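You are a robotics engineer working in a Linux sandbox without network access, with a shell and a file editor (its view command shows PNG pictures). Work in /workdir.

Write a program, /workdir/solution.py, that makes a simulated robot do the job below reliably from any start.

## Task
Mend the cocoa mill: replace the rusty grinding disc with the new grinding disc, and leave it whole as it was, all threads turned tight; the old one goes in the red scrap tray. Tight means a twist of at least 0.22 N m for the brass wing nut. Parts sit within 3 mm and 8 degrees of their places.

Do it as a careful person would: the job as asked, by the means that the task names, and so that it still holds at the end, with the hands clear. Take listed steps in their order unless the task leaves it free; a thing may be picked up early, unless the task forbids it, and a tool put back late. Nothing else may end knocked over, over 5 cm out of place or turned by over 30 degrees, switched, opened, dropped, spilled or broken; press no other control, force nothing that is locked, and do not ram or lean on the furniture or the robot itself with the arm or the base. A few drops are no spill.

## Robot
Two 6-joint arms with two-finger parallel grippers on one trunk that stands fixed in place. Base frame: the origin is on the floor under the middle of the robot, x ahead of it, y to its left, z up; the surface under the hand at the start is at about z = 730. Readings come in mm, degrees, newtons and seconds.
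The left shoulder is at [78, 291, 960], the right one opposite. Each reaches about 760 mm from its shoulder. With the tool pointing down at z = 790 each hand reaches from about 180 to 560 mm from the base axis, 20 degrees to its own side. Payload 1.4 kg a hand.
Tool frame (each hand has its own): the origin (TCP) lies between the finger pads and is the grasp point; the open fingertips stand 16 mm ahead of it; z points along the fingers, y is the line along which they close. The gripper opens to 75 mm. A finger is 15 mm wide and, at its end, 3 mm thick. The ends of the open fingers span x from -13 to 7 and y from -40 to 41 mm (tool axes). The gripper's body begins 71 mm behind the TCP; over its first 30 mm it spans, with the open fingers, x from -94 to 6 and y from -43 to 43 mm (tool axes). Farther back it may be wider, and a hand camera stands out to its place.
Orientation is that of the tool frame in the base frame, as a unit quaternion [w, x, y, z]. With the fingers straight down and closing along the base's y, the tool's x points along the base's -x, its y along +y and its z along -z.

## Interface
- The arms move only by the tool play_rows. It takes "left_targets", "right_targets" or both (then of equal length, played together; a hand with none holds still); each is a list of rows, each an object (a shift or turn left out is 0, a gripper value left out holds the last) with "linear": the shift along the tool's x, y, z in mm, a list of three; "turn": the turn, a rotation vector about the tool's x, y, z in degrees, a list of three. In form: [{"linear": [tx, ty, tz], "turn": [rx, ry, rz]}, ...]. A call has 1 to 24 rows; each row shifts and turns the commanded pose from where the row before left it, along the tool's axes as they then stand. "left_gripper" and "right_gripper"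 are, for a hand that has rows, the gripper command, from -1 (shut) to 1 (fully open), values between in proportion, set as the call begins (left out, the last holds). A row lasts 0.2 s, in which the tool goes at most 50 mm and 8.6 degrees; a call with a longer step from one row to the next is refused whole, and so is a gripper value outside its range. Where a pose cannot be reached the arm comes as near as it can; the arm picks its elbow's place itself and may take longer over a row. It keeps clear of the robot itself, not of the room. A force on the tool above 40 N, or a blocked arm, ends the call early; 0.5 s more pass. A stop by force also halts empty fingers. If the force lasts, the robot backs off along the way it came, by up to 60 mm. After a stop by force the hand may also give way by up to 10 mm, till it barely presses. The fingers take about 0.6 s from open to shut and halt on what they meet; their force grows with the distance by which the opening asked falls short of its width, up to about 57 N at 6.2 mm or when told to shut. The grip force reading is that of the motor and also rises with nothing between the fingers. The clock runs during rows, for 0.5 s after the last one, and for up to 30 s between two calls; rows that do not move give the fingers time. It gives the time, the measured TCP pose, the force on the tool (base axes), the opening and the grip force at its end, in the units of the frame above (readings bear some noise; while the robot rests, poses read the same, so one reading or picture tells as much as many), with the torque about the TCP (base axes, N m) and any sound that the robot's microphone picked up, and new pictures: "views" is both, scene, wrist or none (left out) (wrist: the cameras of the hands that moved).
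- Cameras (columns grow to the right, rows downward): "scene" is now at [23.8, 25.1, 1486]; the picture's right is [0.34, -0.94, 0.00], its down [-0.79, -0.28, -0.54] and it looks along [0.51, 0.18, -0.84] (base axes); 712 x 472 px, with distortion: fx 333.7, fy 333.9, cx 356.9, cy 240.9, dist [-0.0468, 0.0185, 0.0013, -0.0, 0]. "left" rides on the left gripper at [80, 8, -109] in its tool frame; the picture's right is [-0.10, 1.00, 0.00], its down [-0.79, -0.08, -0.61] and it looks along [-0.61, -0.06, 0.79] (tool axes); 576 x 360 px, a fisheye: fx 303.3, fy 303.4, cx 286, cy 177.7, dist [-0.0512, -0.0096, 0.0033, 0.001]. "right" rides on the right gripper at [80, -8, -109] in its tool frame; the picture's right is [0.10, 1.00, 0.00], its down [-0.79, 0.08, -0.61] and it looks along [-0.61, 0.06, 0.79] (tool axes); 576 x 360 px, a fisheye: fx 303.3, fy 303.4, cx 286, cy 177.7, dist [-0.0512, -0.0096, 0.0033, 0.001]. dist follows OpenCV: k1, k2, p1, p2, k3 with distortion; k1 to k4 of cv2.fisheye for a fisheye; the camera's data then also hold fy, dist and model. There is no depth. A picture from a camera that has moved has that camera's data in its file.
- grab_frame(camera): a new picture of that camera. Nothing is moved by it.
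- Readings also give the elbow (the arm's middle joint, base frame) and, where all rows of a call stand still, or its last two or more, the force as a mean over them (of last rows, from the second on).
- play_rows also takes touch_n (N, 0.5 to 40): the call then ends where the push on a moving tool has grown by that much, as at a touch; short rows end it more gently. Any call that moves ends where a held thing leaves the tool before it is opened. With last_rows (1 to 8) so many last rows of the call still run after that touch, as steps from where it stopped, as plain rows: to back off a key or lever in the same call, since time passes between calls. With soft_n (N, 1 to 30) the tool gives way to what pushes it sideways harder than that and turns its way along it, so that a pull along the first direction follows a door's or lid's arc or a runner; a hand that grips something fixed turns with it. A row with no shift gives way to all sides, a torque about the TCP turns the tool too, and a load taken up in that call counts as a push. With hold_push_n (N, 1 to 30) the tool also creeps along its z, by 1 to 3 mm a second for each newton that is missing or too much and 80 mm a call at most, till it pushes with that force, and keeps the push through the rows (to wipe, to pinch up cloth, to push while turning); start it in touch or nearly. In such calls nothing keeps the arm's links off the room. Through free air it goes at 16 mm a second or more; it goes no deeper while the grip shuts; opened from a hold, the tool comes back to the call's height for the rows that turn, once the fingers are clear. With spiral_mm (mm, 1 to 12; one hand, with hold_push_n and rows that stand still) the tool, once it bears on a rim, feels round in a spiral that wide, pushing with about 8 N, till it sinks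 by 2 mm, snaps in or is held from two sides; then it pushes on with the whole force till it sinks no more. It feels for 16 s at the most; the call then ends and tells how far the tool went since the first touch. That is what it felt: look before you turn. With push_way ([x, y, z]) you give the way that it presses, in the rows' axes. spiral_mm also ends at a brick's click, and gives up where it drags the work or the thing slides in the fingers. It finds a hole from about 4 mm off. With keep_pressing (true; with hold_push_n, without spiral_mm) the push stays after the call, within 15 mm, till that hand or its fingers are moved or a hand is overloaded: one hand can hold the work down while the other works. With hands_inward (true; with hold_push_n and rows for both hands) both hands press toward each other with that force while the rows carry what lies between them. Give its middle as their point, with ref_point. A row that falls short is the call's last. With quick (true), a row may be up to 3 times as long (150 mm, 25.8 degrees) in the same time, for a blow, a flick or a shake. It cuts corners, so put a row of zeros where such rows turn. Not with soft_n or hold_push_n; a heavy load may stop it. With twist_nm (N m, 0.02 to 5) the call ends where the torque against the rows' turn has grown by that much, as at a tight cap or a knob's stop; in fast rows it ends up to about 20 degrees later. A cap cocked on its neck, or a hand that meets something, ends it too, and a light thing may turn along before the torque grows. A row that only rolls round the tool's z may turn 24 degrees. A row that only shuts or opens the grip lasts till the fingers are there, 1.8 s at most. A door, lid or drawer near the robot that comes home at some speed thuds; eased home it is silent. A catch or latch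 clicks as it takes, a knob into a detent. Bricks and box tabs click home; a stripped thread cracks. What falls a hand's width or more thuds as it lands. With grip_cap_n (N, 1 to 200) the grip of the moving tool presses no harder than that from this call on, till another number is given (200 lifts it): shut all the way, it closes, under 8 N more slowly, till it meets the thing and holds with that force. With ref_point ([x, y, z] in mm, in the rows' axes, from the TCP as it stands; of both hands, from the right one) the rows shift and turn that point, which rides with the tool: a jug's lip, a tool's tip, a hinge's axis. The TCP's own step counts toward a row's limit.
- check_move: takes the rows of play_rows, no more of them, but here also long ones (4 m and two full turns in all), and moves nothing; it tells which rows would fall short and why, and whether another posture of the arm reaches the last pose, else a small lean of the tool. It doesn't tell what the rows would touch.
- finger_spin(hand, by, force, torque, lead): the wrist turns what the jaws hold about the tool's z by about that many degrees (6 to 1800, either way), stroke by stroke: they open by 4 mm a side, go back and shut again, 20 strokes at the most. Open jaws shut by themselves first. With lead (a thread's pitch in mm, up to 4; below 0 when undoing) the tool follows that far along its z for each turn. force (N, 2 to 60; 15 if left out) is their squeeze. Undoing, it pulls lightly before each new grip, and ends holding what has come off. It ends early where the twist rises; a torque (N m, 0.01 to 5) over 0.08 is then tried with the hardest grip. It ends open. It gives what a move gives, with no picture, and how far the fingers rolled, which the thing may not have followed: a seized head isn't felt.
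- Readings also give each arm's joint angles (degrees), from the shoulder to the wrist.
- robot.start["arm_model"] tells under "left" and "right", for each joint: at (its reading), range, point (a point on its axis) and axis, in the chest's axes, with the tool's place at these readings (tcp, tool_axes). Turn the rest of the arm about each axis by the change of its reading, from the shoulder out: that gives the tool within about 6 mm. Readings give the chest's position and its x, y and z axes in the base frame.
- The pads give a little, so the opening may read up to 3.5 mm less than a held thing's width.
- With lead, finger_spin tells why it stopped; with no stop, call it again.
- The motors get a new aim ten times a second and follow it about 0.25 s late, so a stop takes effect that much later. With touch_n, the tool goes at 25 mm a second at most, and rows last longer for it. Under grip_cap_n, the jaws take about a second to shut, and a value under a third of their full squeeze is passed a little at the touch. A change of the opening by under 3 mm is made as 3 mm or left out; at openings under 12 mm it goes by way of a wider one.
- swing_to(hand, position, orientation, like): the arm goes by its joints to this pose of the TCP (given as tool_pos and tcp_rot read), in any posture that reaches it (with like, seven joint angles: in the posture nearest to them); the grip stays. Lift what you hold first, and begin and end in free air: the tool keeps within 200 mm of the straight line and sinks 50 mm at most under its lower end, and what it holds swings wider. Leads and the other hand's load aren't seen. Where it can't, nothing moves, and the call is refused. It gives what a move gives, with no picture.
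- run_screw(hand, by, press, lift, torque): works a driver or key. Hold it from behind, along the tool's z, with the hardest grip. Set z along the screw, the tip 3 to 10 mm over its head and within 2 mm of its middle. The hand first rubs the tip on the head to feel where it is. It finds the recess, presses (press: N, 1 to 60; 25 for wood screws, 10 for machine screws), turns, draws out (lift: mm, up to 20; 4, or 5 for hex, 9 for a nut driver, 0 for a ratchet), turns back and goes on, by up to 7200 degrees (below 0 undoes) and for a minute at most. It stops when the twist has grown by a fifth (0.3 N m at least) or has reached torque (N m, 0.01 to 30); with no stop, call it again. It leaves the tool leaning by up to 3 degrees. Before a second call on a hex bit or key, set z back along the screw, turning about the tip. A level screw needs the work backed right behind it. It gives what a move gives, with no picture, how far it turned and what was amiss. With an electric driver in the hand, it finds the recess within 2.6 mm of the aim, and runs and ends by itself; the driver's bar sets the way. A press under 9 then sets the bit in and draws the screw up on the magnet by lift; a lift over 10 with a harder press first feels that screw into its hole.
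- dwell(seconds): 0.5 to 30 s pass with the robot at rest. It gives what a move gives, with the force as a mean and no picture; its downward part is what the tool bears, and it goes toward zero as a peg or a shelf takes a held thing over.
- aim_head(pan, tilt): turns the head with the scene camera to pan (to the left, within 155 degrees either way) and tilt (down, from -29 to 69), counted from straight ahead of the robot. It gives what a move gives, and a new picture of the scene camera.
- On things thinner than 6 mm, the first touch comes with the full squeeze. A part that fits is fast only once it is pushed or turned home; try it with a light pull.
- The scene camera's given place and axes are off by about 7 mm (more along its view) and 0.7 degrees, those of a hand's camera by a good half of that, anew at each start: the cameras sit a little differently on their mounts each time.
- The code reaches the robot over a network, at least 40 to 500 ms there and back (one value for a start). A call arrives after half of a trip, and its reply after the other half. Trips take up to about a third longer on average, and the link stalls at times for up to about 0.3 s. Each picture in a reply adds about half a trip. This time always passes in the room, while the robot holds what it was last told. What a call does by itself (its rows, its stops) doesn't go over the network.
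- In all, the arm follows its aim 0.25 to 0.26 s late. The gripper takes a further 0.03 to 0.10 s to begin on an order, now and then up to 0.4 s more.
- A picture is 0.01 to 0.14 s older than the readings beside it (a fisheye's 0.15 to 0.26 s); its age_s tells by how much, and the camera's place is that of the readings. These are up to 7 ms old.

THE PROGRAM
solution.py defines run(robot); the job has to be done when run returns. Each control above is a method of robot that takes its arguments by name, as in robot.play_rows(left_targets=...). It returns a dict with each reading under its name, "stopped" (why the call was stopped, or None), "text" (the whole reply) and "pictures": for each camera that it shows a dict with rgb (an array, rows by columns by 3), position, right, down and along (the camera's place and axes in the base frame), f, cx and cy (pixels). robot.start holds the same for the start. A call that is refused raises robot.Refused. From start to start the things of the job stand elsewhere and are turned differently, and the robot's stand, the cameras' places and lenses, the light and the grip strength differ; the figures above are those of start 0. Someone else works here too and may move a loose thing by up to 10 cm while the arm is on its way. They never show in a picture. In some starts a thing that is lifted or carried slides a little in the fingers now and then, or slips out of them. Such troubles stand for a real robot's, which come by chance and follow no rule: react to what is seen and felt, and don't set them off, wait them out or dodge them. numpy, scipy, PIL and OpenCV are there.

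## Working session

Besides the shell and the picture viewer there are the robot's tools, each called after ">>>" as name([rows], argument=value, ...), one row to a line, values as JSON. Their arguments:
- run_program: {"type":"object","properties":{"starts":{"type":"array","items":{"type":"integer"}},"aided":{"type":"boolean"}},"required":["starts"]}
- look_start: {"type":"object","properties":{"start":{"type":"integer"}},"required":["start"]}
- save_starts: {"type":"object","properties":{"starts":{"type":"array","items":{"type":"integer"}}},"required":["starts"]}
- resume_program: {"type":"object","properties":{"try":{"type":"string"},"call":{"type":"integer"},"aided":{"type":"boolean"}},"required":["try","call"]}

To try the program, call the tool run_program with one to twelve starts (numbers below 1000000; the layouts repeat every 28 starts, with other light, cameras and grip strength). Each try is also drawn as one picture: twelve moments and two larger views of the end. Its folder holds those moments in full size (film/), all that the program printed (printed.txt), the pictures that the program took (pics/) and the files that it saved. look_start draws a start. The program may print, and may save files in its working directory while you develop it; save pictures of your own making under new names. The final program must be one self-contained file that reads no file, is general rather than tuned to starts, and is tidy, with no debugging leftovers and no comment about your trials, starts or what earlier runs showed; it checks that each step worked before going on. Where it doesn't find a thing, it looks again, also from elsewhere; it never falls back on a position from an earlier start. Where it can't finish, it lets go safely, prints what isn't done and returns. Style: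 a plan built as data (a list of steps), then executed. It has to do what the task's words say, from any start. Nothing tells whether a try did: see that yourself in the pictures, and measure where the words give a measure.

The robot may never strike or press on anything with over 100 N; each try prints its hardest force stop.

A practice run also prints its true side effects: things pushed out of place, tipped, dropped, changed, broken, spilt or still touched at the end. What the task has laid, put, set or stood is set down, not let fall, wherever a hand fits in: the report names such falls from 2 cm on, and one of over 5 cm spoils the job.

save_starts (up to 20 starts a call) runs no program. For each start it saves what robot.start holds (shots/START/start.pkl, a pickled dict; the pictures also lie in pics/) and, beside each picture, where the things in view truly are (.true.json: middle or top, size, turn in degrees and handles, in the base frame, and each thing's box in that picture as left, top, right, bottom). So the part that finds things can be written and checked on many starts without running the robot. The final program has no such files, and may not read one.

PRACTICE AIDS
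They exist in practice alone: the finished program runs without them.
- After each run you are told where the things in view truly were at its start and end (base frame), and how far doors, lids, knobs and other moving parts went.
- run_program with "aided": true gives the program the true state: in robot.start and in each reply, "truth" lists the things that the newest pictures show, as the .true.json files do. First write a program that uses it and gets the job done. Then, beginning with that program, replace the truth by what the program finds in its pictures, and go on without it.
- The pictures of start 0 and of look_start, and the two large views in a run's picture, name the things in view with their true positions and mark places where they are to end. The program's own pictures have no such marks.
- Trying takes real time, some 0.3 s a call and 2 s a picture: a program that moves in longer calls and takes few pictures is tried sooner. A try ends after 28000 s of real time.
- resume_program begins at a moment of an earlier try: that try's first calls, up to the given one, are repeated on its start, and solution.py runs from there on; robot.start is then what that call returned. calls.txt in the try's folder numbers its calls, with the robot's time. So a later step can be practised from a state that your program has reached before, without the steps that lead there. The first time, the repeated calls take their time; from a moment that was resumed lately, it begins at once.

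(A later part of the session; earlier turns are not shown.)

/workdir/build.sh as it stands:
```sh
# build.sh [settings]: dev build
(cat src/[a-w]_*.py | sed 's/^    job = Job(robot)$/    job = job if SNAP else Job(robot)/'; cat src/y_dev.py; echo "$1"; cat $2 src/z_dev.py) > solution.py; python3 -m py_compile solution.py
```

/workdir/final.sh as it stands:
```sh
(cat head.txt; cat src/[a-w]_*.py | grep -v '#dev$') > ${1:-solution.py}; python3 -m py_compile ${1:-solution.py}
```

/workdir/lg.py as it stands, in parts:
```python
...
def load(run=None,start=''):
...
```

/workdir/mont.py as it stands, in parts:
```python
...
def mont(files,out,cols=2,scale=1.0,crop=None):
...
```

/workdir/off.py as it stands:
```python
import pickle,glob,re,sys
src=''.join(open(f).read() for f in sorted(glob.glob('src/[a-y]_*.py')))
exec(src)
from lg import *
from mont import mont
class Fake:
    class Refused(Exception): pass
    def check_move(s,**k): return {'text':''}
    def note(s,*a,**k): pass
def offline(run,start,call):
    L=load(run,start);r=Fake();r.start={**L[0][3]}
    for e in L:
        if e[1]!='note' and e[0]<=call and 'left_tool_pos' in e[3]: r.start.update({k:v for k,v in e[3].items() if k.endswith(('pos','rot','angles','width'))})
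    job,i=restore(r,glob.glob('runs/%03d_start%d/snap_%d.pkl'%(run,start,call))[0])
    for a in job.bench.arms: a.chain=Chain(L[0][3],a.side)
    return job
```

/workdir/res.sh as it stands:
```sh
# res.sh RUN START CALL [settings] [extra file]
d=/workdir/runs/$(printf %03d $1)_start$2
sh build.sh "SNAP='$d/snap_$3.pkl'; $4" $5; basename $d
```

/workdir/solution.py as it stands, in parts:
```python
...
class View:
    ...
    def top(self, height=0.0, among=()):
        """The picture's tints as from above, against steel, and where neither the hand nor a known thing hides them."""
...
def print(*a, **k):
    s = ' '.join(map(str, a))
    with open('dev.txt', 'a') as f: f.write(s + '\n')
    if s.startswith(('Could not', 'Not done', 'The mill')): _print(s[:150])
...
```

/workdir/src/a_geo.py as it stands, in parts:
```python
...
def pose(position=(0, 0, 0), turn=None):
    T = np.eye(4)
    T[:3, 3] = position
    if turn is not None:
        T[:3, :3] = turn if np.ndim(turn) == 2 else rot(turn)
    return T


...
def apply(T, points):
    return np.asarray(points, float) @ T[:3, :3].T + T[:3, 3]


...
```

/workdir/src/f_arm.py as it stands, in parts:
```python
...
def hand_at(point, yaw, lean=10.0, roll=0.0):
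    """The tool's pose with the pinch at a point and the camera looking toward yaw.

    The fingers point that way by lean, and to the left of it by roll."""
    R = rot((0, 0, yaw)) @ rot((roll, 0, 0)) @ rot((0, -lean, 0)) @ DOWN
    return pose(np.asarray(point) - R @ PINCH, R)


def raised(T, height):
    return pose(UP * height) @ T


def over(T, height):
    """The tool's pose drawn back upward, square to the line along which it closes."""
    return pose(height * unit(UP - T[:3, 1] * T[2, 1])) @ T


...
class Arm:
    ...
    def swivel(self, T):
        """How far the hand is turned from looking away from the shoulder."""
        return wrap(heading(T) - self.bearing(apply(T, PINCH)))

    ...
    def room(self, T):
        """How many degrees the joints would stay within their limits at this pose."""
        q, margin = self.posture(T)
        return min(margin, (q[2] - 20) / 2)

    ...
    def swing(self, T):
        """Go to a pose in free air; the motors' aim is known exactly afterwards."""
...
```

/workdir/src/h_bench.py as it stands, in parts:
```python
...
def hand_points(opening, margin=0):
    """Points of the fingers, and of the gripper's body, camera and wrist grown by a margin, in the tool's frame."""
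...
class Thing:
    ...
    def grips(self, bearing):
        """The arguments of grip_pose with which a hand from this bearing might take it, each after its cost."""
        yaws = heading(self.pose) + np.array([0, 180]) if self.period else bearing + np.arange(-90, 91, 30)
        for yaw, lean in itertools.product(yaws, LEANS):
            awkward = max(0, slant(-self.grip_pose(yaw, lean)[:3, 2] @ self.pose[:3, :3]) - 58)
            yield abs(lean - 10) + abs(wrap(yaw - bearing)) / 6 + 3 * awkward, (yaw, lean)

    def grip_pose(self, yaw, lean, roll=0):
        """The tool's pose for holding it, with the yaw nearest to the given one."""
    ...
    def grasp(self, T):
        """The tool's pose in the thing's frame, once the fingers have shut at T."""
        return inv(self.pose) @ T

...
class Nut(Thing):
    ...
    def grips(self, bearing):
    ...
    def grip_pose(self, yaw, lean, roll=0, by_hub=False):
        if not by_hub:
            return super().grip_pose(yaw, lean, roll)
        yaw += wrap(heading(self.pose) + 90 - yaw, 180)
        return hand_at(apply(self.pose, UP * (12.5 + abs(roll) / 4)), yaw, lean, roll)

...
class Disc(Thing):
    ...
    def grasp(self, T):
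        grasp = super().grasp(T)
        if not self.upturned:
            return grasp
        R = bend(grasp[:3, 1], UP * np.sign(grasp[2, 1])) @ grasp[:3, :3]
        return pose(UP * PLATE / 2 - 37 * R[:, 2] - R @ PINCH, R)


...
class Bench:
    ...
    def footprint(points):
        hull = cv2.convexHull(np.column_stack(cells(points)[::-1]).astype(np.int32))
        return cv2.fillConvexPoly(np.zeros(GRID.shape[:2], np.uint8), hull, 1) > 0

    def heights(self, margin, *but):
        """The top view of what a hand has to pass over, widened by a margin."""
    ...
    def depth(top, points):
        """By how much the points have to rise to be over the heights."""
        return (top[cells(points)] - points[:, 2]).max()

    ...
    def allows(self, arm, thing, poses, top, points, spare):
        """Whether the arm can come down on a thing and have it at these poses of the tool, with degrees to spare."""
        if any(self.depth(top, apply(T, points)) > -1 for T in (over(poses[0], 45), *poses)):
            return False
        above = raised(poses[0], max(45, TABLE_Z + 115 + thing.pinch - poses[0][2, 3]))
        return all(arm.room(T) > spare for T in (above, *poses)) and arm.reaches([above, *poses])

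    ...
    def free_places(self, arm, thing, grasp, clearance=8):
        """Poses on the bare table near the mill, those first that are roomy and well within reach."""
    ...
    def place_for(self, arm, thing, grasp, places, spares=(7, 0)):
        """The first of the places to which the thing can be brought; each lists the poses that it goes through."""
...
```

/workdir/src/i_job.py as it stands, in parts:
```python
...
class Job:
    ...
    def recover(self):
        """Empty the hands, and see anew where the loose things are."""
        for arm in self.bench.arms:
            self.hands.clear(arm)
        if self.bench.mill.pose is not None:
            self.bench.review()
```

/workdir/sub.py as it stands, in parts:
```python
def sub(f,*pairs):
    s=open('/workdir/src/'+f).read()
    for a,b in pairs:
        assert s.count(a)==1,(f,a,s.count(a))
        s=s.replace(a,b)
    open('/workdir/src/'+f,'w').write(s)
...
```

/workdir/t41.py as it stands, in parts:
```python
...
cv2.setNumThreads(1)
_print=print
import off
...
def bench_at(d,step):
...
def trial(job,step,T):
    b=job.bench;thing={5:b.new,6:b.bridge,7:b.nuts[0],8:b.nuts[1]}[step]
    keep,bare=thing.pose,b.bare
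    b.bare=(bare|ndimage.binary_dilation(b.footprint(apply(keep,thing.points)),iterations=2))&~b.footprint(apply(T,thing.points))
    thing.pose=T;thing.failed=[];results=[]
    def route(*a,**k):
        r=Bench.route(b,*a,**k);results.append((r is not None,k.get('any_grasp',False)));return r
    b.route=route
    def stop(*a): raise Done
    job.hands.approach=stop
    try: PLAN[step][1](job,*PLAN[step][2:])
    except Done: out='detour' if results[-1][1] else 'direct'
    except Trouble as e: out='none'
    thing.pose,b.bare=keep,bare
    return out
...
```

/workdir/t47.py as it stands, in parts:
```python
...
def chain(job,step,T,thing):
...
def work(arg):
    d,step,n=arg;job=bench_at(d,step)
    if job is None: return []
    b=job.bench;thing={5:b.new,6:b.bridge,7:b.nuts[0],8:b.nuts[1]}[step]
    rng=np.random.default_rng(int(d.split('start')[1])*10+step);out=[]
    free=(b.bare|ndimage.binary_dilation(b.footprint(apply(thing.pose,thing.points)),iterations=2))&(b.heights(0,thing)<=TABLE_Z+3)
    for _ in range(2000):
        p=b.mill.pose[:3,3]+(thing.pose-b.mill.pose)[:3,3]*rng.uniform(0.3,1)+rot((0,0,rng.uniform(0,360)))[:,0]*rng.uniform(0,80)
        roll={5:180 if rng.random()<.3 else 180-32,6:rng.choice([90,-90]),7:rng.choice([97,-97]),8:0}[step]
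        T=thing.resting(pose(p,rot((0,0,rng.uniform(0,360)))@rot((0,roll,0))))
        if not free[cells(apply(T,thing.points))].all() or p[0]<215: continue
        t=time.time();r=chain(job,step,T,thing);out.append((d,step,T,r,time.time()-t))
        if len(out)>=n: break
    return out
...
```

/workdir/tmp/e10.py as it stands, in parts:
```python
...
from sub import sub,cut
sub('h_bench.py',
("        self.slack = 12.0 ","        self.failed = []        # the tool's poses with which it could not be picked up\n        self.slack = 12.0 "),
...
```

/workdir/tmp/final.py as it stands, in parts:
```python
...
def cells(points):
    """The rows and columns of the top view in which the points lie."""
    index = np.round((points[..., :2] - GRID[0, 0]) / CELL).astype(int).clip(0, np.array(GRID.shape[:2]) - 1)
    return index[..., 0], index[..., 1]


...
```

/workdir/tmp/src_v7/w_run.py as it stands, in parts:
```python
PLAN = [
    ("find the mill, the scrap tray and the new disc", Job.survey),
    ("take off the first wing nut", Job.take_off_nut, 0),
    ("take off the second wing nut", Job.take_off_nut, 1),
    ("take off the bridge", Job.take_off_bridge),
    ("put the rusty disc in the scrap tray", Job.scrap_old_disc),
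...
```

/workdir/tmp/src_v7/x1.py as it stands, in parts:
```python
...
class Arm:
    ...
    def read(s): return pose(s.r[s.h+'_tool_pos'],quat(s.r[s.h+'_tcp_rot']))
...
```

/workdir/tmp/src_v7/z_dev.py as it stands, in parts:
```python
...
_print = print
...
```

```bash
cd /workdir && cat > t48.py <<'E'
from t47 import *
import builtins;_print=builtins.print
A=pickle.load(open('tmp/mc.pkl','rb'))
R=[r for r in A if r[3]=='none']+[r for r in A if r[3].startswith('barT barT')][::3]
ims=[]
for d,step,T,res,_ in R:
    job=bench_at(d,step);b=job.bench;thing=b.bridge
    b.bare=(b.bare|ndimage.binary_dilation(b.footprint(apply(thing.pose,thing.points)),iterations=2))&~b.footprint(apply(T,thing.points))
    thing.pose=T;thing.askew=True;thing.play=11;top=b.heights(4,thing)
    ok=[(a,g) for a,g in b.grips(thing,top) if len(g)==4 and b.allows(a,thing,[thing.grip_pose(*g)],top,hand_points(32),2)]
    _print(d[5:],res,T[:2,3].round(),len(ok),[(a.side,np.round(g).tolist(),len(b.free_places(a,thing,thing.grasp(thing.grip_pose(*g))))) for a,g in ok[:2]])
    im=np.dstack([b.bare*90,np.clip((top-730)*3,0,255),np.clip((top-730)*3,0,255)]).astype(np.uint8)
    im[cells(apply(T,thing.points))]=(0,0,255)
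    if res!='none':
        a,g=ok[0];P=b.place_for(a,thing,thing.grasp(thing.grip_pose(*g)),b.free_places)
        if P is not None: im[cells(apply(P,thing.points))]=(255,255,255)
    ims.append(np.ascontiguousarray(im[::-1,::-1]))
mont(ims,'tmp/a.png',3,1)
E
time python3 t48.py 2>&1 | tail -32
```

```text
039_start29 none [ 472. -155.] 3 [('right', [-9.0, 24.0, -15.0, -32.0], 1), ('right', [-9.0, 17.0, -15.0, -32.0], 1)]
040_start42 none [ 377. -222.] 0 []
040_start55 none [351. 137.] 134 [('left', [60.0, 10.0, 0.0, 32.0], 0), ('left', [60.0, 10.0, 0.0, -32.0], 0)]
039_start37 barT barT detour direct [300. -75.] 60 [('right', [-234.0, 10.0, 0.0, 32.0], 30), ('left', [-54.0, 10.0, 0.0, 32.0], 12)]
039_start37 barT barT detour direct [267. -13.] 83 [('left', [-70.0, 10.0, 0.0, 32.0], 13), ('right', [-250.0, 10.0, 0.0, 32.0], 30)]
040_start55 barT barT detour direct [350.  87.] 91 [('left', [-50.0, 10.0, 0.0, 32.0], 0), ('left', [-50.0, 10.0, 0.0, -32.0], 0)]
real	0m8.160s
user	0m7.973s
sys	0m0.163s
```

View /workdir/tmp/a.png

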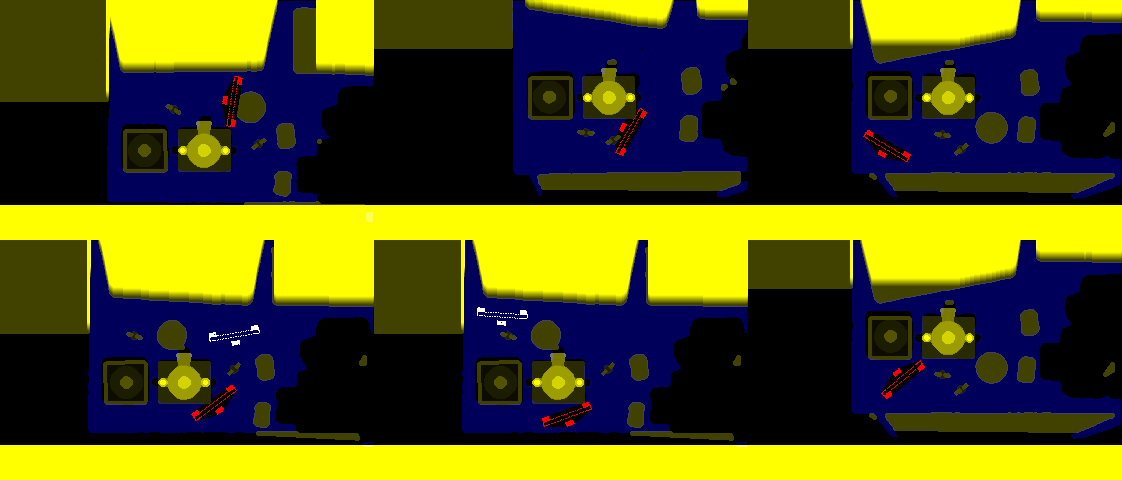

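```bash
cd /workdir && grep -H "hunt [0-9]* [a-z]* disc.*True" runs/0[34]*/dev.txt runs/022*/dev.txt runs/024*/dev.txt | sed 's/runs.//; s/.dev.txt:  hunt//; s/\[[^]]*\] |//' | awk '!s[$1]++' | cut -c1-110; sed -i 's/5:180 if rng.random()<.3 else 180-32/5:180/' t47.py; time timeout 500 python3 t47.py 2 57 2>&1 | tail -20 | cut -c1-500
```

```text
030_start15 364 rusty disc  1.10 0.60 6216 0.45 [458.3  21.1 787.5] tilt 18 True
031_start24 546 new disc  1.21 0.71 6595 0.81 [ 421.  -115.2  735.2] tilt 1 True
039_start32 371 new disc  1.20 0.70 4333 0.59 [ 566.7 -170.2  731. ] tilt 0 True
039_start50 349 new disc  1.19 0.69 1281 0.17 [ 527.8 -221.3  733.1] tilt 1 True
040_start30 363 new disc  1.21 0.71 2944 0.48 [ 503.7 -219.7  730.1] tilt 0 True
040_start39 387 new disc  1.22 0.72 6624 0.86 [293.  209.9 734.1] tilt 1 True
040_start42 403 new disc  1.10 0.61 296 0.05 [ 641.9 -200.4  728.2] tilt 1 True
040_start65 346 new disc  1.16 0.66 787 0.13 [519.1  76.2 729.8] tilt 0 True
042_start53 361 new disc  1.22 0.72 987 0.13 [ 492.3 -223.9  731.4] tilt 0 True
022_start5 386 new disc  1.08 0.62 1988 0.30 [ 545.3 -220.2  740.5] tilt 11 True
024_start13 378 rusty disc  1.11 0.62 5553 0.63 [439.6 125.2 753.4] tilt 33 True
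5 Counter({'detour20 direct': 30, 'detour40 direct': 3, 'detour30 direct': 1}) 9.4 s
7 Counter({'detour20 direct': 14, 'none': 4, 'detour30 direct': 4, 'detour60 direct': 4, 'detour50 direct': 3, 'detour70 direct': 3, 'detour40 detour direct': 1, 'detour80 direct': 1}) 3.5 s
039_start29 7 [408.5  11.8] -4 97 none
039_start50 7 [ 402.  -218.8] 28 97 none
040_start42 7 [ 390.9 -128.9] -15 97 none
040_start46 7 [467.8 153.2] -59 97 none
real	1m7.105s
user	2m10.701s
sys	0m0.602s
```

```bash
cd /workdir && cp runs/042_start34/snap_260.pkl runs/042_start34/snap_303.pkl && cat > src/x13.py <<'E'
def after_slip(job):
    b=job.bench
    for a in b.arms:
        a.aim,a.goal=a.read,a.pose
        side=np.sign(a.chain.base[1]);a.swing(hand_at((260, side * 400, 950), side * 20))
    b.bridge.lost,b.bridge.mounted=True,False;b.bridge.pose=pose((318,-170,748),(0,0,45))
    job.recover()
PLAN[3:3]=[('recover',after_slip)]
E
sh res.sh 42 34 303 "LAST=8" src/x13.py
```

```text
042_start34
```

>>> resume_program(try="042_start34", call=303)

```text
start 34: the program ran to its end; ended at 1266 s after 278 calls; force stops 0; side effects: none; picture: runs/043_start34/film.png
truly, at the start (base frame, mm): new grinding disc middle [535.0, -271.0, 742.0], turned -9.0 degrees; mill bridge middle [390.0, -39.0, 819.0], turned -90.0 degrees; brass wing nut middle [390.0, 25.0, 830.0], turned -90.0 degrees; brass wing nut middle [390.0, -103.0, 830.0], turned -90.0 degrees; rusty grinding disc middle [390.0, -39.0, 788.0], turned -90.0 degrees; red scrap tray top [390.0, 136.0, 734.0], turned -90.0 degrees; quince paste middle [290.0, -269.0, 739.0], turned 174.0 degrees; amaranth bar middle [430.0, -279.0, 739.0], turned -173.0 degrees; pink gift box left inner wall middle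 [320.0, -346.0, 731.0], turned to 0.0 degrees (shut 90.0, open 0.0); red scrap tray middle [390.0, 136.0, 741.0], turned -90.0 degrees; pink gift box left wall top middle [320.0, -374.0, 731.0], turned to 0.0 degrees (shut 90.0, open 0.0); pink gift box left outer wall middle [320.0, -402.0, 731.0], turned to -0.0 degrees (shut 90.0, open 0.0); pink gift box left front ear middle [242.0, -407.0, 731.0], turned to -0.0 degrees (shut 90.0, open 0.0); pink gift box left back ear middle [398.0, -407.0, 731.0], turned to 0.0 degrees (shut 90.0, open 0.0); pink gift box left lid wing middle [480.0, -417.0, 731.0], turned to 0.0 degrees (shut 90.0, open 0.0); pink gift box middle [320.0, -514.0, 731.0], turned -90.0 degrees
truly, at the end (base frame, mm): new grinding disc middle [390.0, -39.0, 788.0], turned 4.0 degrees; mill bridge middle [390.0, -38.0, 819.0], turned 90.0 degrees; brass wing nut middle [263.0, -26.0, 741.0], turned -148.0 degrees; brass wing nut middle [419.0, -188.0, 741.0], turned -58.0 degrees; rusty grinding disc middle [392.0, 145.0, 746.0], turned -53.0 degrees; red scrap tray top [388.0, 148.0, 734.0], turned -84.0 degrees; red scrap tray middle [388.0, 148.0, 741.0], turned -84.0 degrees; amaranth bar middle [430.0, -279.0, 739.0], turned -173.0 degrees; quince paste middle [290.0, -269.0, 739.0], turned 174.0 degrees; cocoa mill leaflet middle [722.0, -44.0, 863.0], turned -90.0 degrees; pink gift box left inner wall middle [320.0, -346.0, 731.0], turned to 0.0 degrees (shut 90.0, open 0.0); pink gift box left wall top middle [320.0, -374.0, 731.0], turned to 0.0 degrees (shut 90.0, open 0.0); pink gift box left outer wall middle [320.0, -402.0, 731.0], turned to -0.0 degrees (shut 90.0, open 0.0); pink gift box left back ear middle [398.0, -407.0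, 731.0], turned to 0.0 degrees (shut 90.0, open 0.0); pink gift box left lid wing middle [480.0, -417.0, 731.0], turned to 0.0 degrees (shut 90.0, open 0.0); pink gift box left front ear middle [242.0, -407.0, 731.0], turned to -0.0 degrees (shut 90.0, open 0.0)
truly, parts that move: pink gift box left inner wall turns from 90 (shut) to 0 (open) degrees: 0 at the start, 0 to 0 on the way, 0 at the end; pink gift box left wall top turns from 90 (shut) to 0 (open) degrees: 0 at the start, 0 to 0 on the way, 0 at the end; pink gift box left outer wall turns from 90 (shut) to 0 (open) degrees: -0 at the start, -0 to -0 on the way, -0 at the end; pink gift box left front ear turns from 90 (shut) to 0 (open) degrees: -0 at the start, -0 to -0 on the way, -0 at the end; pink gift box left back ear turns from 90 (shut) to 0 (open) degrees: 0 at the start, 0 to 0 on the way, 0 at the end; pink gift box left lid wing turns from 90 (shut) to 0 (open) degrees: 0 at the start, 0 to 0 on the way, 0 at the end; pink gift box front wall turns from 90 (shut) to 0 (open) degrees: 0 at the start, 0 to 0 on the way, 0 at the end; pink gift box back wall turns from 90 (shut) to 0 (open) degrees: -0 at the start, -0 to -0 on the way, -0 at the end
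Could not take off the bridge: the bridge had to be set down for a better grasp
Could not put the rusty disc in the scrap tray: stopped in row 9 (left hand): the held thing left the tool; the commanded pose is now the measured one
Could not put the bridge back: the bridge had to be set down for a better grasp
```

```bash
cd /workdir && grep -v "review\|twist" runs/043_start34/dev.txt | cut -c1-165
```

```text
== step 3 recover call 303
  hunt 311 bridge [ 318. -170.  748.] | 1.08 0.58 1607 0.35 [ 336.4 -151.4  742.5] tilt 90 True
== step 4 take off the bridge call 311
 take 319 bridge right swivel -65 (17, 15, -32) [ 336.4 -151.4  742.5] askew 90
 lowered bridge [7.3 1.6 3.8] [ 7.   1.8 15. ] tilt 90 lean 17
  hunt 352 bridge [ 548.6 -154.5  730. ] | 1.18 0.68 1908 0.56 [ 552.  -152.5  741.5] tilt 90 True
Could not take off the bridge: the bridge had to be set down for a better grasp
   at call 352
== step 5 put the rusty disc in the scrap tray call 358
 take 363 rusty disc left swivel 0 (10,) [397.3 -32.8 776. ] 
Could not put the rusty disc in the scrap tray: stopped in row 9 (left hand): the held thing left the tool; the commanded pose is now the measured one
   at call 378
  hunt 389 rusty disc [403.4  40.9 859.9] | 1.22 0.72 3015 0.55 [475.1  50.1 742.1] tilt 14 True
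  hunt 392 rusty disc [475.1  50.1 742.1] | 1.19 0.69 3782 0.54 [475.5  49.7 741.8] tilt 15 True
 take 399 rusty disc left swivel 2 (10,) [475.5  49.7 741.8] askew 15
 lowered rusty disc [ 2.5 -0.8  4.5] [ 2.3 -0.7  6.5] tilt 0 lean 19
== step 6 put the new disc on the spindle call 427
 take 434 new disc right swivel 0 (10,) [ 542.  -265.4  730. ] 
  465 offered [-0.2 -0.1 58.6] tilt [-0.1 -0. ] yaw 84.8 F [0.4 0.5 4.8] Tz 0.08
  485 turned [-0.3 -0.2 48. ] tilt [-1.5  0.6] yaw 13.4 F [-2.6 -1.4  1. ] Tz 0.06
  488 home [-0.2 -0.2 47.5] tilt [-0.6  0.3] yaw 13.1 F [ 1.9  0.4 10.6] Tz 0.04
== step 7 put the bridge back call 492
 take 499 bridge right swivel -92 (17,) [ 552.  -152.5  741.5] askew 90
 lowered bridge [-6.9 -0.1  2.1] [-5.6  0.3  8.5] tilt 23 lean 41
  hunt 530 bridge [ 263.6 -155.1  730. ] | 1.23 0.73 3673 0.82 [ 262.2 -154.6  735.3] tilt 3 True
Could not put the bridge back: the bridge had to be set down for a better grasp
   at call 530
 take 543 bridge right swivel -62 (0,) [ 262.2 -154.6  730. ] 
  571 offered [ 0.9  0.6 89.1] tilt [ 0.1 -0.3] yaw 180.0 F [ 0.4 -0.7 -0.1] Tz 0.05
  577 home [ 0.2  1.  65.6] tilt [ 0.1 -0. ] yaw -180.0 F [3.7 1.5 5.6] Tz 0.04
== step 8 screw on the first wing nut call 581
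```

View /workdir/runs/043_start34/film.png

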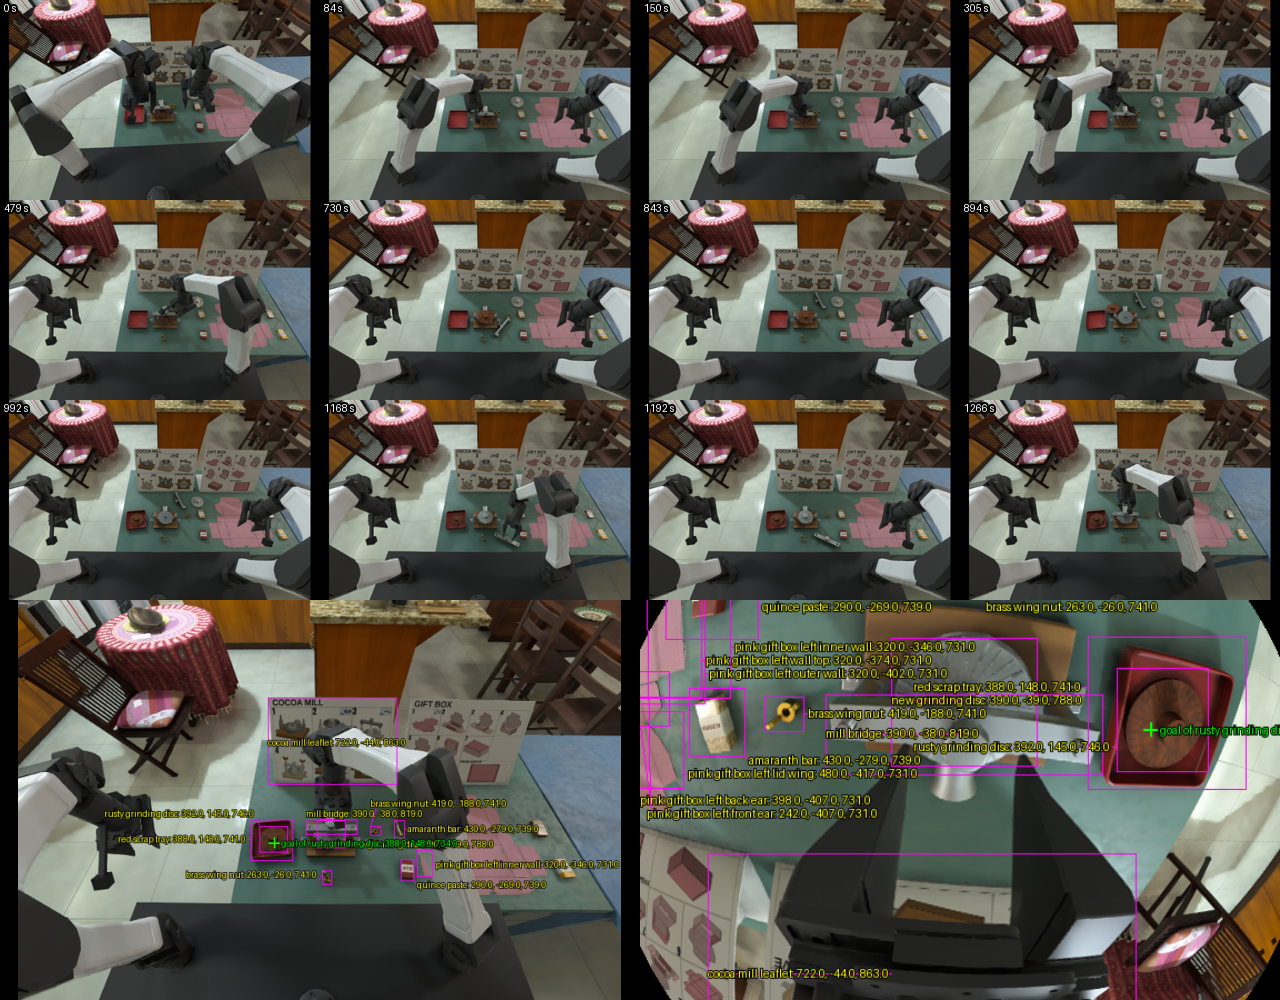

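```bash
cd /workdir && sh build.sh && sed -i 's/^_print=print/import builtins;_print=builtins.print/' t41.py && time timeout 560 python3 t41.py 2 2 2>&1 | tail -12 | cut -c1-200; sh final.sh tmp/final.py; awk 'length>120{print FILENAME": "FNR": "$0}' tmp/final.py; grep -nE 'dev|VERBOSE|SNAP|truth|open\(' tmp/final.py; python3 -m pyflakes tmp/final.py 2>&1 | head
```

```text
5 Counter({'direct': 43, 'none': 2, 'detour': 1}) 14.5 s
6 Counter({'direct': 45, 'detour': 1}) 0.9 s
7 Counter({'direct': 40, 'detour': 6}) 4.6 s
8 Counter({'direct': 41, 'detour': 3}) 0.7 s
040_start39 5 [683.7 -56.7] -14
040_start39 5 [559.7 -97.5] 37
tmp/final.py: 1077:     """The bridge. It is taken by its knob; where it has fallen so that the knob is hemmed in, it is moved by its bar."""
python3.13: No module named pyflakes
real	0m46.349s
user	1m29.795s
sys	0m1.092s
```

```bash
cd /workdir && python3 - <<'E'
from sub import *
sub('h_bench.py',('''"""The bridge. It is taken by its knob; where it has fallen so that the knob is hemmed in, it is moved by its bar."""''','''"""The bridge. It is taken by its knob or, where it has fallen with that hemmed in, moved by its bar."""'''))
E
cat > t49.py <<'E'
from t41 import *
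import builtins;_print=builtins.print
d,step,T,_,_=[r for r in pickle.load(open('tmp/mc.pkl','rb')) if r[3]=='none'][-1]
job=bench_at(d,step);b=job.bench;thing=b.new
b.bare=(b.bare|ndimage.binary_dilation(b.footprint(apply(thing.pose,thing.points)),iterations=2))&~b.footprint(apply(T,thing.points))
thing.pose=T;top=b.heights(4,thing)
for arm,g in b.grips(thing,top)[:8]:
    G=thing.grip_pose(*g);pts=hand_points(50)
    _print(arm.side,'sw %.0f lean %d'%(arm.swivel(G),g[1]),'d%.0f/%.0f r%.0f/%.0f'%(b.depth(top,apply(G,pts)),b.depth(top,apply(over(G,45),pts)),arm.room(G),arm.room(raised(G,115))))
im=np.dstack([b.bare*90,np.clip((top-730)*3,0,255),np.clip((top-730)*3,0,255)]).astype(np.uint8)
im[cells(apply(T,thing.points))]=(0,0,255)
mont([np.ascontiguousarray(im[::-1,::-1])],'tmp/a.png',1,2)
E
python3 t49.py
```

```text
right sw 0 lean 10 d-8/-53 r-39/-211
right sw -30 lean 10 d-8/-53 r-41/-212
right sw 30 lean 10 d-8/-53 r-41/-212
right sw 0 lean 17 d-7/-52 r16/6
right sw 0 lean 0 d-9/-54 r-417/-600
right sw 60 lean 10 d-8/-53 r-48/-217
right sw -30 lean 17 d-7/-52 r14/3
right sw 30 lean 17 d-7/-52 r14/3
```

View /workdir/tmp/a.png

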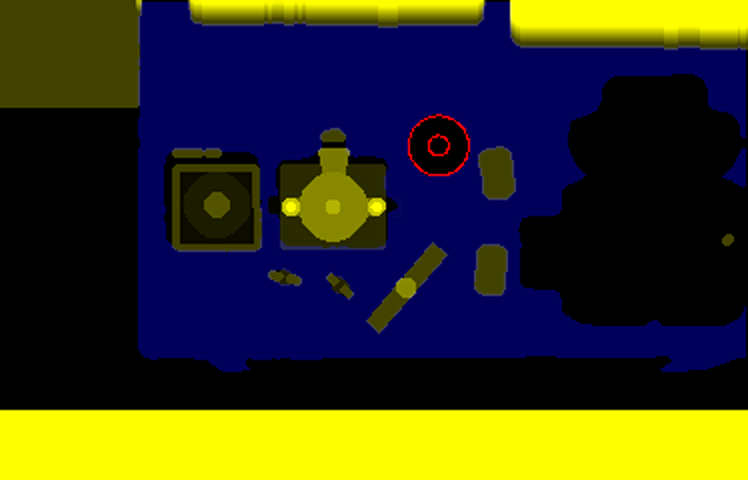

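```bash
cd /workdir && sed -i 's/thing.pose=T;thing.failed=\[\];results=\[\]/thing.pose=T;thing.failed=[];thing.lost=False;results=[]/' t41.py && timeout 560 python3 t41.py 2 2 2>&1 | tail -12 | cut -c1-200; sh final.sh && awk 'length>120' solution.py | wc -l; grep -cE 'dev|VERBOSE|SNAP|truth|open\(' solution.py; python3 - <<'E'
import ast,re
s=open('/workdir/solution.py').read();t=ast.parse(s)
names=set()
for n in ast.walk(t):
    if isinstance(n,(ast.FunctionDef,ast.ClassDef)): names.add(n.name)
    if isinstance(n,ast.Name) and isinstance(n.ctx,ast.Store): names.add(n.id)
    if isinstance(n,ast.Attribute) and isinstance(n.ctx,ast.Store): names.add(n.attr)
    if isinstance(n,ast.alias): names.add((n.asname or n.name).split('.')[0])
print([n for n in names if len(re.findall(r'\b%s\b'%re.escape(n),s))<2])
E
sed -n 1,30p solution.py; grep -n "#" solution.py | grep -iE "start [0-9]|run |trial|tried|earlier|seen in" | head
```

```text
5 Counter({'direct': 44, 'detour': 1, 'none': 1}) 14.5 s
6 Counter({'direct': 45, 'detour': 1}) 0.9 s
7 Counter({'direct': 40, 'detour': 6}) 4.5 s
8 Counter({'direct': 41, 'detour': 3}) 0.7 s
040_start39 5 [683.7 -56.7] -14
0
0
['__len__']
"""Mend the cocoa mill: exchange its grinding disc and turn the wing nuts tight again.

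The parts are known by their shapes and colours. The head's camera finds them on the table; the hands' cameras fit
them edge by edge, and so tell where the hand truly is and how it holds a part. The steps are listed in PLAN.
Lengths are in millimetres, angles in degrees, and poses are 4 x 4 matrices in the robot's base frame.
"""
import copy
import functools
import itertools

import numpy as np
import cv2
from scipy import ndimage
from scipy.spatial import ConvexHull
from scipy.spatial.transform import Rotation

UP = np.array([0.0, 0.0, 1.0])


def rot(vector):
    """Rotation matrix of a rotation vector in degrees."""
    return cv2.Rodrigues(np.radians(np.asarray(vector, float)))[0]


def rotvec(matrix):
    """Rotation vector in degrees of a rotation matrix."""
    return Rotation.from_matrix(matrix).as_rotvec(degrees=True)


def pose(position=(0, 0, 0), turn=None):
```

```bash
cd /workdir && python3 - <<'E'
import symtable,builtins,ast
s=open('solution.py').read();top=symtable.symtable(s,'s','exec')
defined={x.get_name() for x in top.get_symbols() if x.is_assigned() or x.is_imported() or x.is_namespace()}|set(dir(builtins))
def walk(t):
    for x in t.get_symbols():
        if x.is_global() and x.is_referenced() and x.get_name() not in defined: print('undefined',t.get_name(),x.get_name())
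    for c in t.get_children(): walk(c)
walk(top)
t=ast.parse(s)
st={n.attr for n in ast.walk(t) if isinstance(n,ast.Attribute) and isinstance(n.ctx,ast.Store)}|{n.name for n in ast.walk(t) if isinstance(n,ast.FunctionDef)}|{n.id for n in ast.walk(t) if isinstance(n,ast.Name) and isinstance(n.ctx,ast.Store)}
import numpy as np
ld={n.attr for n in ast.walk(t) if isinstance(n,ast.Attribute) and isinstance(n.ctx,ast.Load) and not (isinstance(n.value,ast.Name) and n.value.id in('np','cv2','ndimage'))}
print(sorted(ld-st-set(dir(np.ndarray))-set(dir(np.linalg))-set(dir(list))))
E
rm -rf tmp/src_v8; cp -r src tmp/src_v8; cp solution.py tmp/final_v8.py
```

```text
undefined top self
undefined top height
undefined top among
undefined top P
undefined top pixels
undefined top shown
['Refused', 'accumulate', 'aim_head', 'as_matrix', 'as_quat', 'as_rotvec', 'check_move', 'equations', 'from_matrix', 'from_quat', 'get', 'grab_frame', 'islice', 'items', 'join', 'lru_cache', 'neighbors', 'play_rows', 'product', 'simplices', 'swing_to', 'vertices']
```

>>> run_program(starts=[57,62,117,151,210,354,469,612,1035,2803,4041,7716])

```text
start 57: the program ran to its end; ended at 1735 s after 839 calls; force stops 0; side effects: none; picture: runs/044_start57/film.png
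truly, at the start (base frame, mm): new grinding disc middle [467.0, -174.0, 742.0], turned 149.0 degrees; mill bridge middle [340.0, -39.0, 819.0], turned -90.0 degrees; brass wing nut middle [340.0, 25.0, 830.0], turned -90.0 degrees; brass wing nut middle [340.0, -103.0, 830.0], turned -90.0 degrees; rusty grinding disc middle [340.0, -39.0, 788.0], turned -90.0 degrees; red scrap tray top [340.0, 136.0, 734.0], turned -90.0 degrees; red scrap tray middle [340.0, 136.0, 741.0], turned -90.0 degrees; quince paste middle [240.0, -269.0, 739.0], turned 174.0 degrees; amaranth bar middle [380.0, -279.0, 739.0], turned -173.0 degrees; pink gift box left inner wall middle [270.0, -346.0, 731.0], turned to 0.0 degrees (shut 90.0, open 0.0); pink gift box left wall top middle [270.0, -374.0, 731.0], turned to 0.0 degrees (shut 90.0, open 0.0); pink gift box left outer wall middle [270.0, -402.0, 731.0], turned to -0.0 degrees (shut 90.0, open 0.0); pink gift box left back ear middle [348.0, -407.0, 731.0], turned to 0.0 degrees (shut 90.0, open 0.0); pink gift box left front ear middle [192.0, -407.0, 731.0], turned to -0.0 degrees (shut 90.0, open 0.0); pink gift box left lid wing middle [430.0, -417.0, 731.0], turned to 0.0 degrees (shut 90.0, open 0.0); cocoa mill leaflet middle [673.0, 1.0, 863.0], turned -89.0 degrees
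truly, at the end (base frame, mm): new grinding disc middle [340.0, -39.0, 788.0], turned -178.0 degrees; mill bridge middle [340.0, -38.0, 819.0], turned -90.0 degrees; brass wing nut middle [340.0, 25.0, 830.0], turned 3.0 degrees; brass wing nut middle [340.0, -103.0, 830.0], turned -98.0 degrees; rusty grinding disc middle [340.0, 136.0, 746.0], turned -70.0 degrees; red scrap tray top [340.0, 136.0, 734.0], turned -90.0 degrees; pink gift box left outer wall middle [270.0, -402.0, 731.0], turned to -0.0 degrees (shut 90.0, open 0.0); pink gift box left wall top middle [270.0, -374.0, 731.0], turned to 0.0 degrees (shut 90.0, open 0.0); pink gift box left inner wall middle [270.0, -346.0, 731.0], turned to 0.0 degrees (shut 90.0, open 0.0); pink gift box left front ear middle [192.0, -407.0, 731.0], turned to -0.0 degrees (shut 90.0, open 0.0); pink gift box left back ear middle [348.0, -407.0, 731.0], turned to 0.0 degrees (shut 90.0, open 0.0); pink gift box middle [270.0, -514.0, 731.0], turned -90.0 degrees; quince paste middle [240.0, -269.0, 739.0], turned 174.0 degrees; pink gift box front wall middle [191.0, -514.0, 731.0], turned to 0.0 degrees (shut 90.0, open 0.0); pink gift box back wall middle [349.0, -514.0, 731.0], turned to -0.0 degrees (shut 90.0, open 0.0); amaranth bar middle [380.0, -279.0, 739.0], turned -173.0 degrees
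truly, parts that move: pink gift box left inner wall turns from 90 (shut) to 0 (open) degrees: 0 at the start, 0 to 0 on the way, 0 at the end; pink gift box left wall top turns from 90 (shut) to 0 (open) degrees: 0 at the start, 0 to 0 on the way, 0 at the end; pink gift box left outer wall turns from 90 (shut) to 0 (open) degrees: -0 at the start, -0 to -0 on the way, -0 at the end; pink gift box left back ear turns from 90 (shut) to 0 (open) degrees: 0 at the start, 0 to 0 on the way, 0 at the end; pink gift box left front ear turns from 90 (shut) to 0 (open) degrees: -0 at the start, -0 to -0 on the way, -0 at the end; pink gift box left lid wing turns from 90 (shut) to 0 (open) degrees: 0 at the start, 0 to 0 on the way, 0 at the end; pink gift box front wall turns from 90 (shut) to 0 (open) degrees: 0 at the start, 0 to 0 on the way, 0 at the end; pink gift box back wall turns from 90 (shut) to 0 (open) degrees: -0 at the start, -0 to -0 on the way, -0 at the end
The first wing nut bears a twist of 0.38 N m.
The second wing nut bears a twist of 0.35 N m.
The first wing nut bears a twist of 0.34 N m.
The mill is mended.

start 62: the program ran to its end; ended at 1699 s after 842 calls; force stops 0; side effects: none; picture: runs/044_start62/film.png
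truly, at the start (base frame, mm): new grinding disc middle [535.0, -271.0, 742.0], turned -9.0 degrees; mill bridge middle [390.0, -39.0, 819.0], turned -90.0 degrees; brass wing nut middle [390.0, 25.0, 830.0], turned -90.0 degrees; brass wing nut middle [390.0, -103.0, 830.0], turned -90.0 degrees; rusty grinding disc middle [390.0, -39.0, 788.0], turned -90.0 degrees; red scrap tray top [390.0, 136.0, 734.0], turned -90.0 degrees; quince paste middle [290.0, -269.0, 739.0], turned 174.0 degrees; red scrap tray middle [390.0, 136.0, 741.0], turned -90.0 degrees; amaranth bar middle [430.0, -279.0, 739.0], turned -173.0 degrees; pink gift box left inner wall middle [320.0, -346.0, 731.0], turned to 0.0 degrees (shut 90.0, open 0.0); pink gift box left wall top middle [320.0, -374.0, 731.0], turned to 0.0 degrees (shut 90.0, open 0.0); pink gift box left outer wall middle [320.0, -402.0, 731.0], turned to -0.0 degrees (shut 90.0, open 0.0); pink gift box left front ear middle [242.0, -407.0, 731.0], turned to -0.0 degrees (shut 90.0, open 0.0); pink gift box left back ear middle [398.0, -407.0, 731.0], turned to 0.0 degrees (shut 90.0, open 0.0); pink gift box left lid wing middle [480.0, -417.0, 731.0], turned to 0.0 degrees (shut 90.0, open 0.0); pink gift box middle [320.0, -514.0, 731.0], turned -90.0 degrees
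truly, at the end (base frame, mm): new grinding disc middle [390.0, -39.0, 788.0], turned 3.0 degrees; mill bridge middle [390.0, -38.0, 819.0], turned -90.0 degrees; brass wing nut middle [390.0, 25.0, 830.0], turned -29.0 degrees; brass wing nut middle [390.0, -103.0, 830.0], turned 76.0 degrees; rusty grinding disc middle [392.0, 137.0, 746.0], turned -72.0 degrees; red scrap tray top [390.0, 136.0, 734.0], turned -90.0 degrees; pink gift box left front ear middle [242.0, -407.0, 731.0], turned to -0.0 degrees (shut 90.0, open 0.0); pink gift box left wall top middle [320.0, -374.0, 731.0], turned to 0.0 degrees (shut 90.0, open 0.0); pink gift box left outer wall middle [320.0, -402.0, 731.0], turned to -0.0 degrees (shut 90.0, open 0.0); pink gift box left inner wall middle [320.0, -346.0, 731.0], turned to 0.0 degrees (shut 90.0, open 0.0); quince paste middle [290.0, -269.0, 739.0], turned 174.0 degrees; pink gift box front wall middle [241.0, -514.0, 731.0], turned to 0.0 degrees (shut 90.0, open 0.0); pink gift box middle [320.0, -514.0, 731.0], turned -90.0 degrees; pink gift box left back ear middle [398.0, -407.0, 731.0], turned to 0.0 degrees (shut 90.0, open 0.0); pink gift box back wall middle [399.0, -514.0, 731.0], turned to -0.0 degrees (shut 90.0, open 0.0); amaranth bar middle [430.0, -279.0, 739.0], turned -173.0 degrees
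truly, parts that move: pink gift box left inner wall turns from 90 (shut) to 0 (open) degrees: 0 at the start, 0 to 0 on the way, 0 at the end; pink gift box left wall top turns from 90 (shut) to 0 (open) degrees: 0 at the start, 0 to 0 on the way, 0 at the end; pink gift box left outer wall turns from 90 (shut) to 0 (open) degrees: -0 at the start, -0 to -0 on the way, -0 at the end; pink gift box left front ear turns from 90 (shut) to 0 (open) degrees: -0 at the start, -0 to -0 on the way, -0 at the end; pink gift box left back ear turns from 90 (shut) to 0 (open) degrees: 0 at the start, 0 to 0 on the way, 0 at the end; pink gift box left lid wing turns from 90 (shut) to 0 (open) degrees: 0 at the start, 0 to 0 on the way, 0 at the end; pink gift box front wall turns from 90 (shut) to 0 (open) degrees: 0 at the start, 0 to 0 on the way, 0 at the end; pink gift box back wall turns from 90 (shut) to 0 (open) degrees: -0 at the start, -0 to -0 on the way, -0 at the end
The first wing nut bears a twist of 0.38 N m.
The second wing nut bears a twist of 0.32 N m.
The first wing nut bears a twist of 0.33 N m.
The mill is mended.

start 117: the program ran to its end; ended at 1961 s after 817 calls; force stops 0; side effects: none; picture: runs/044_start117/film.png
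truly, at the start (base frame, mm): new grinding disc middle [574.0, -252.0, 742.0], turned 30.0 degrees; mill bridge middle [440.0, -139.0, 819.0], turned -90.0 degrees; brass wing nut middle [440.0, -75.0, 830.0], turned -90.0 degrees; brass wing nut middle [440.0, -203.0, 830.0], turned -90.0 degrees; rusty grinding disc middle [440.0, -139.0, 788.0], turned -90.0 degrees; red scrap tray top [440.0, 36.0, 734.0], turned -90.0 degrees; quince paste middle [340.0, -369.0, 739.0], turned 174.0 degrees; red scrap tray middle [440.0, 36.0, 741.0], turned -90.0 degrees; pink gift box left inner wall middle [370.0, -446.0, 731.0], turned to 0.0 degrees (shut 90.0, open 0.0); amaranth bar middle [480.0, -379.0, 739.0], turned -173.0 degrees; pink gift box left wall top middle [370.0, -474.0, 731.0], turned to 0.0 degrees (shut 90.0, open 0.0); pink gift box left front ear middle [292.0, -507.0, 731.0], turned to -0.0 degrees (shut 90.0, open 0.0); pink gift box left outer wall middle [370.0, -502.0, 731.0], turned to -0.0 degrees (shut 90.0, open 0.0); pink gift box left back ear middle [448.0, -507.0, 731.0], turned to 0.0 degrees (shut 90.0, open 0.0); pink gift box left lid wing middle [530.0, -517.0, 731.0], turned to 0.0 degrees (shut 90.0, open 0.0); pink gift box front wall middle [291.0, -614.0, 731.0], turned to 0.0 degrees (shut 90.0, open 0.0)
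truly, at the end (base frame, mm): new grinding disc middle [440.0, -139.0, 788.0], turned 94.0 degrees; mill bridge middle [440.0, -139.0, 819.0], turned -90.0 degrees; brass wing nut middle [440.0, -75.0, 830.0], turned 76.0 degrees; brass wing nut middle [440.0, -203.0, 830.0], turned 58.0 degrees; rusty grinding disc middle [441.0, 40.0, 746.0], turned -72.0 degrees; red scrap tray top [440.0, 36.0, 734.0], turned -90.0 degrees; quince paste middle [340.0, -369.0, 739.0], turned 174.0 degrees; pink gift box left front ear middle [292.0, -507.0, 731.0], turned to -0.0 degrees (shut 90.0, open 0.0); pink gift box left inner wall middle [370.0, -446.0, 731.0], turned to 0.0 degrees (shut 90.0, open 0.0); pink gift box left wall top middle [370.0, -474.0, 731.0], turned to 0.0 degrees (shut 90.0, open 0.0); pink gift box left outer wall middle [370.0, -502.0, 731.0], turned to -0.0 degrees (shut 90.0, open 0.0); pink gift box front wall middle [291.0, -614.0, 731.0], turned to 0.0 degrees (shut 90.0, open 0.0); pink gift box left back ear middle [448.0, -507.0, 731.0], turned to 0.0 degrees (shut 90.0, open 0.0); amaranth bar middle [480.0, -379.0, 739.0], turned -173.0 degrees; pink gift box middle [370.0, -614.0, 731.0], turned -90.0 degrees; pink gift box back wall middle [449.0, -614.0, 731.0], turned to -0.0 degrees (shut 90.0, open 0.0)
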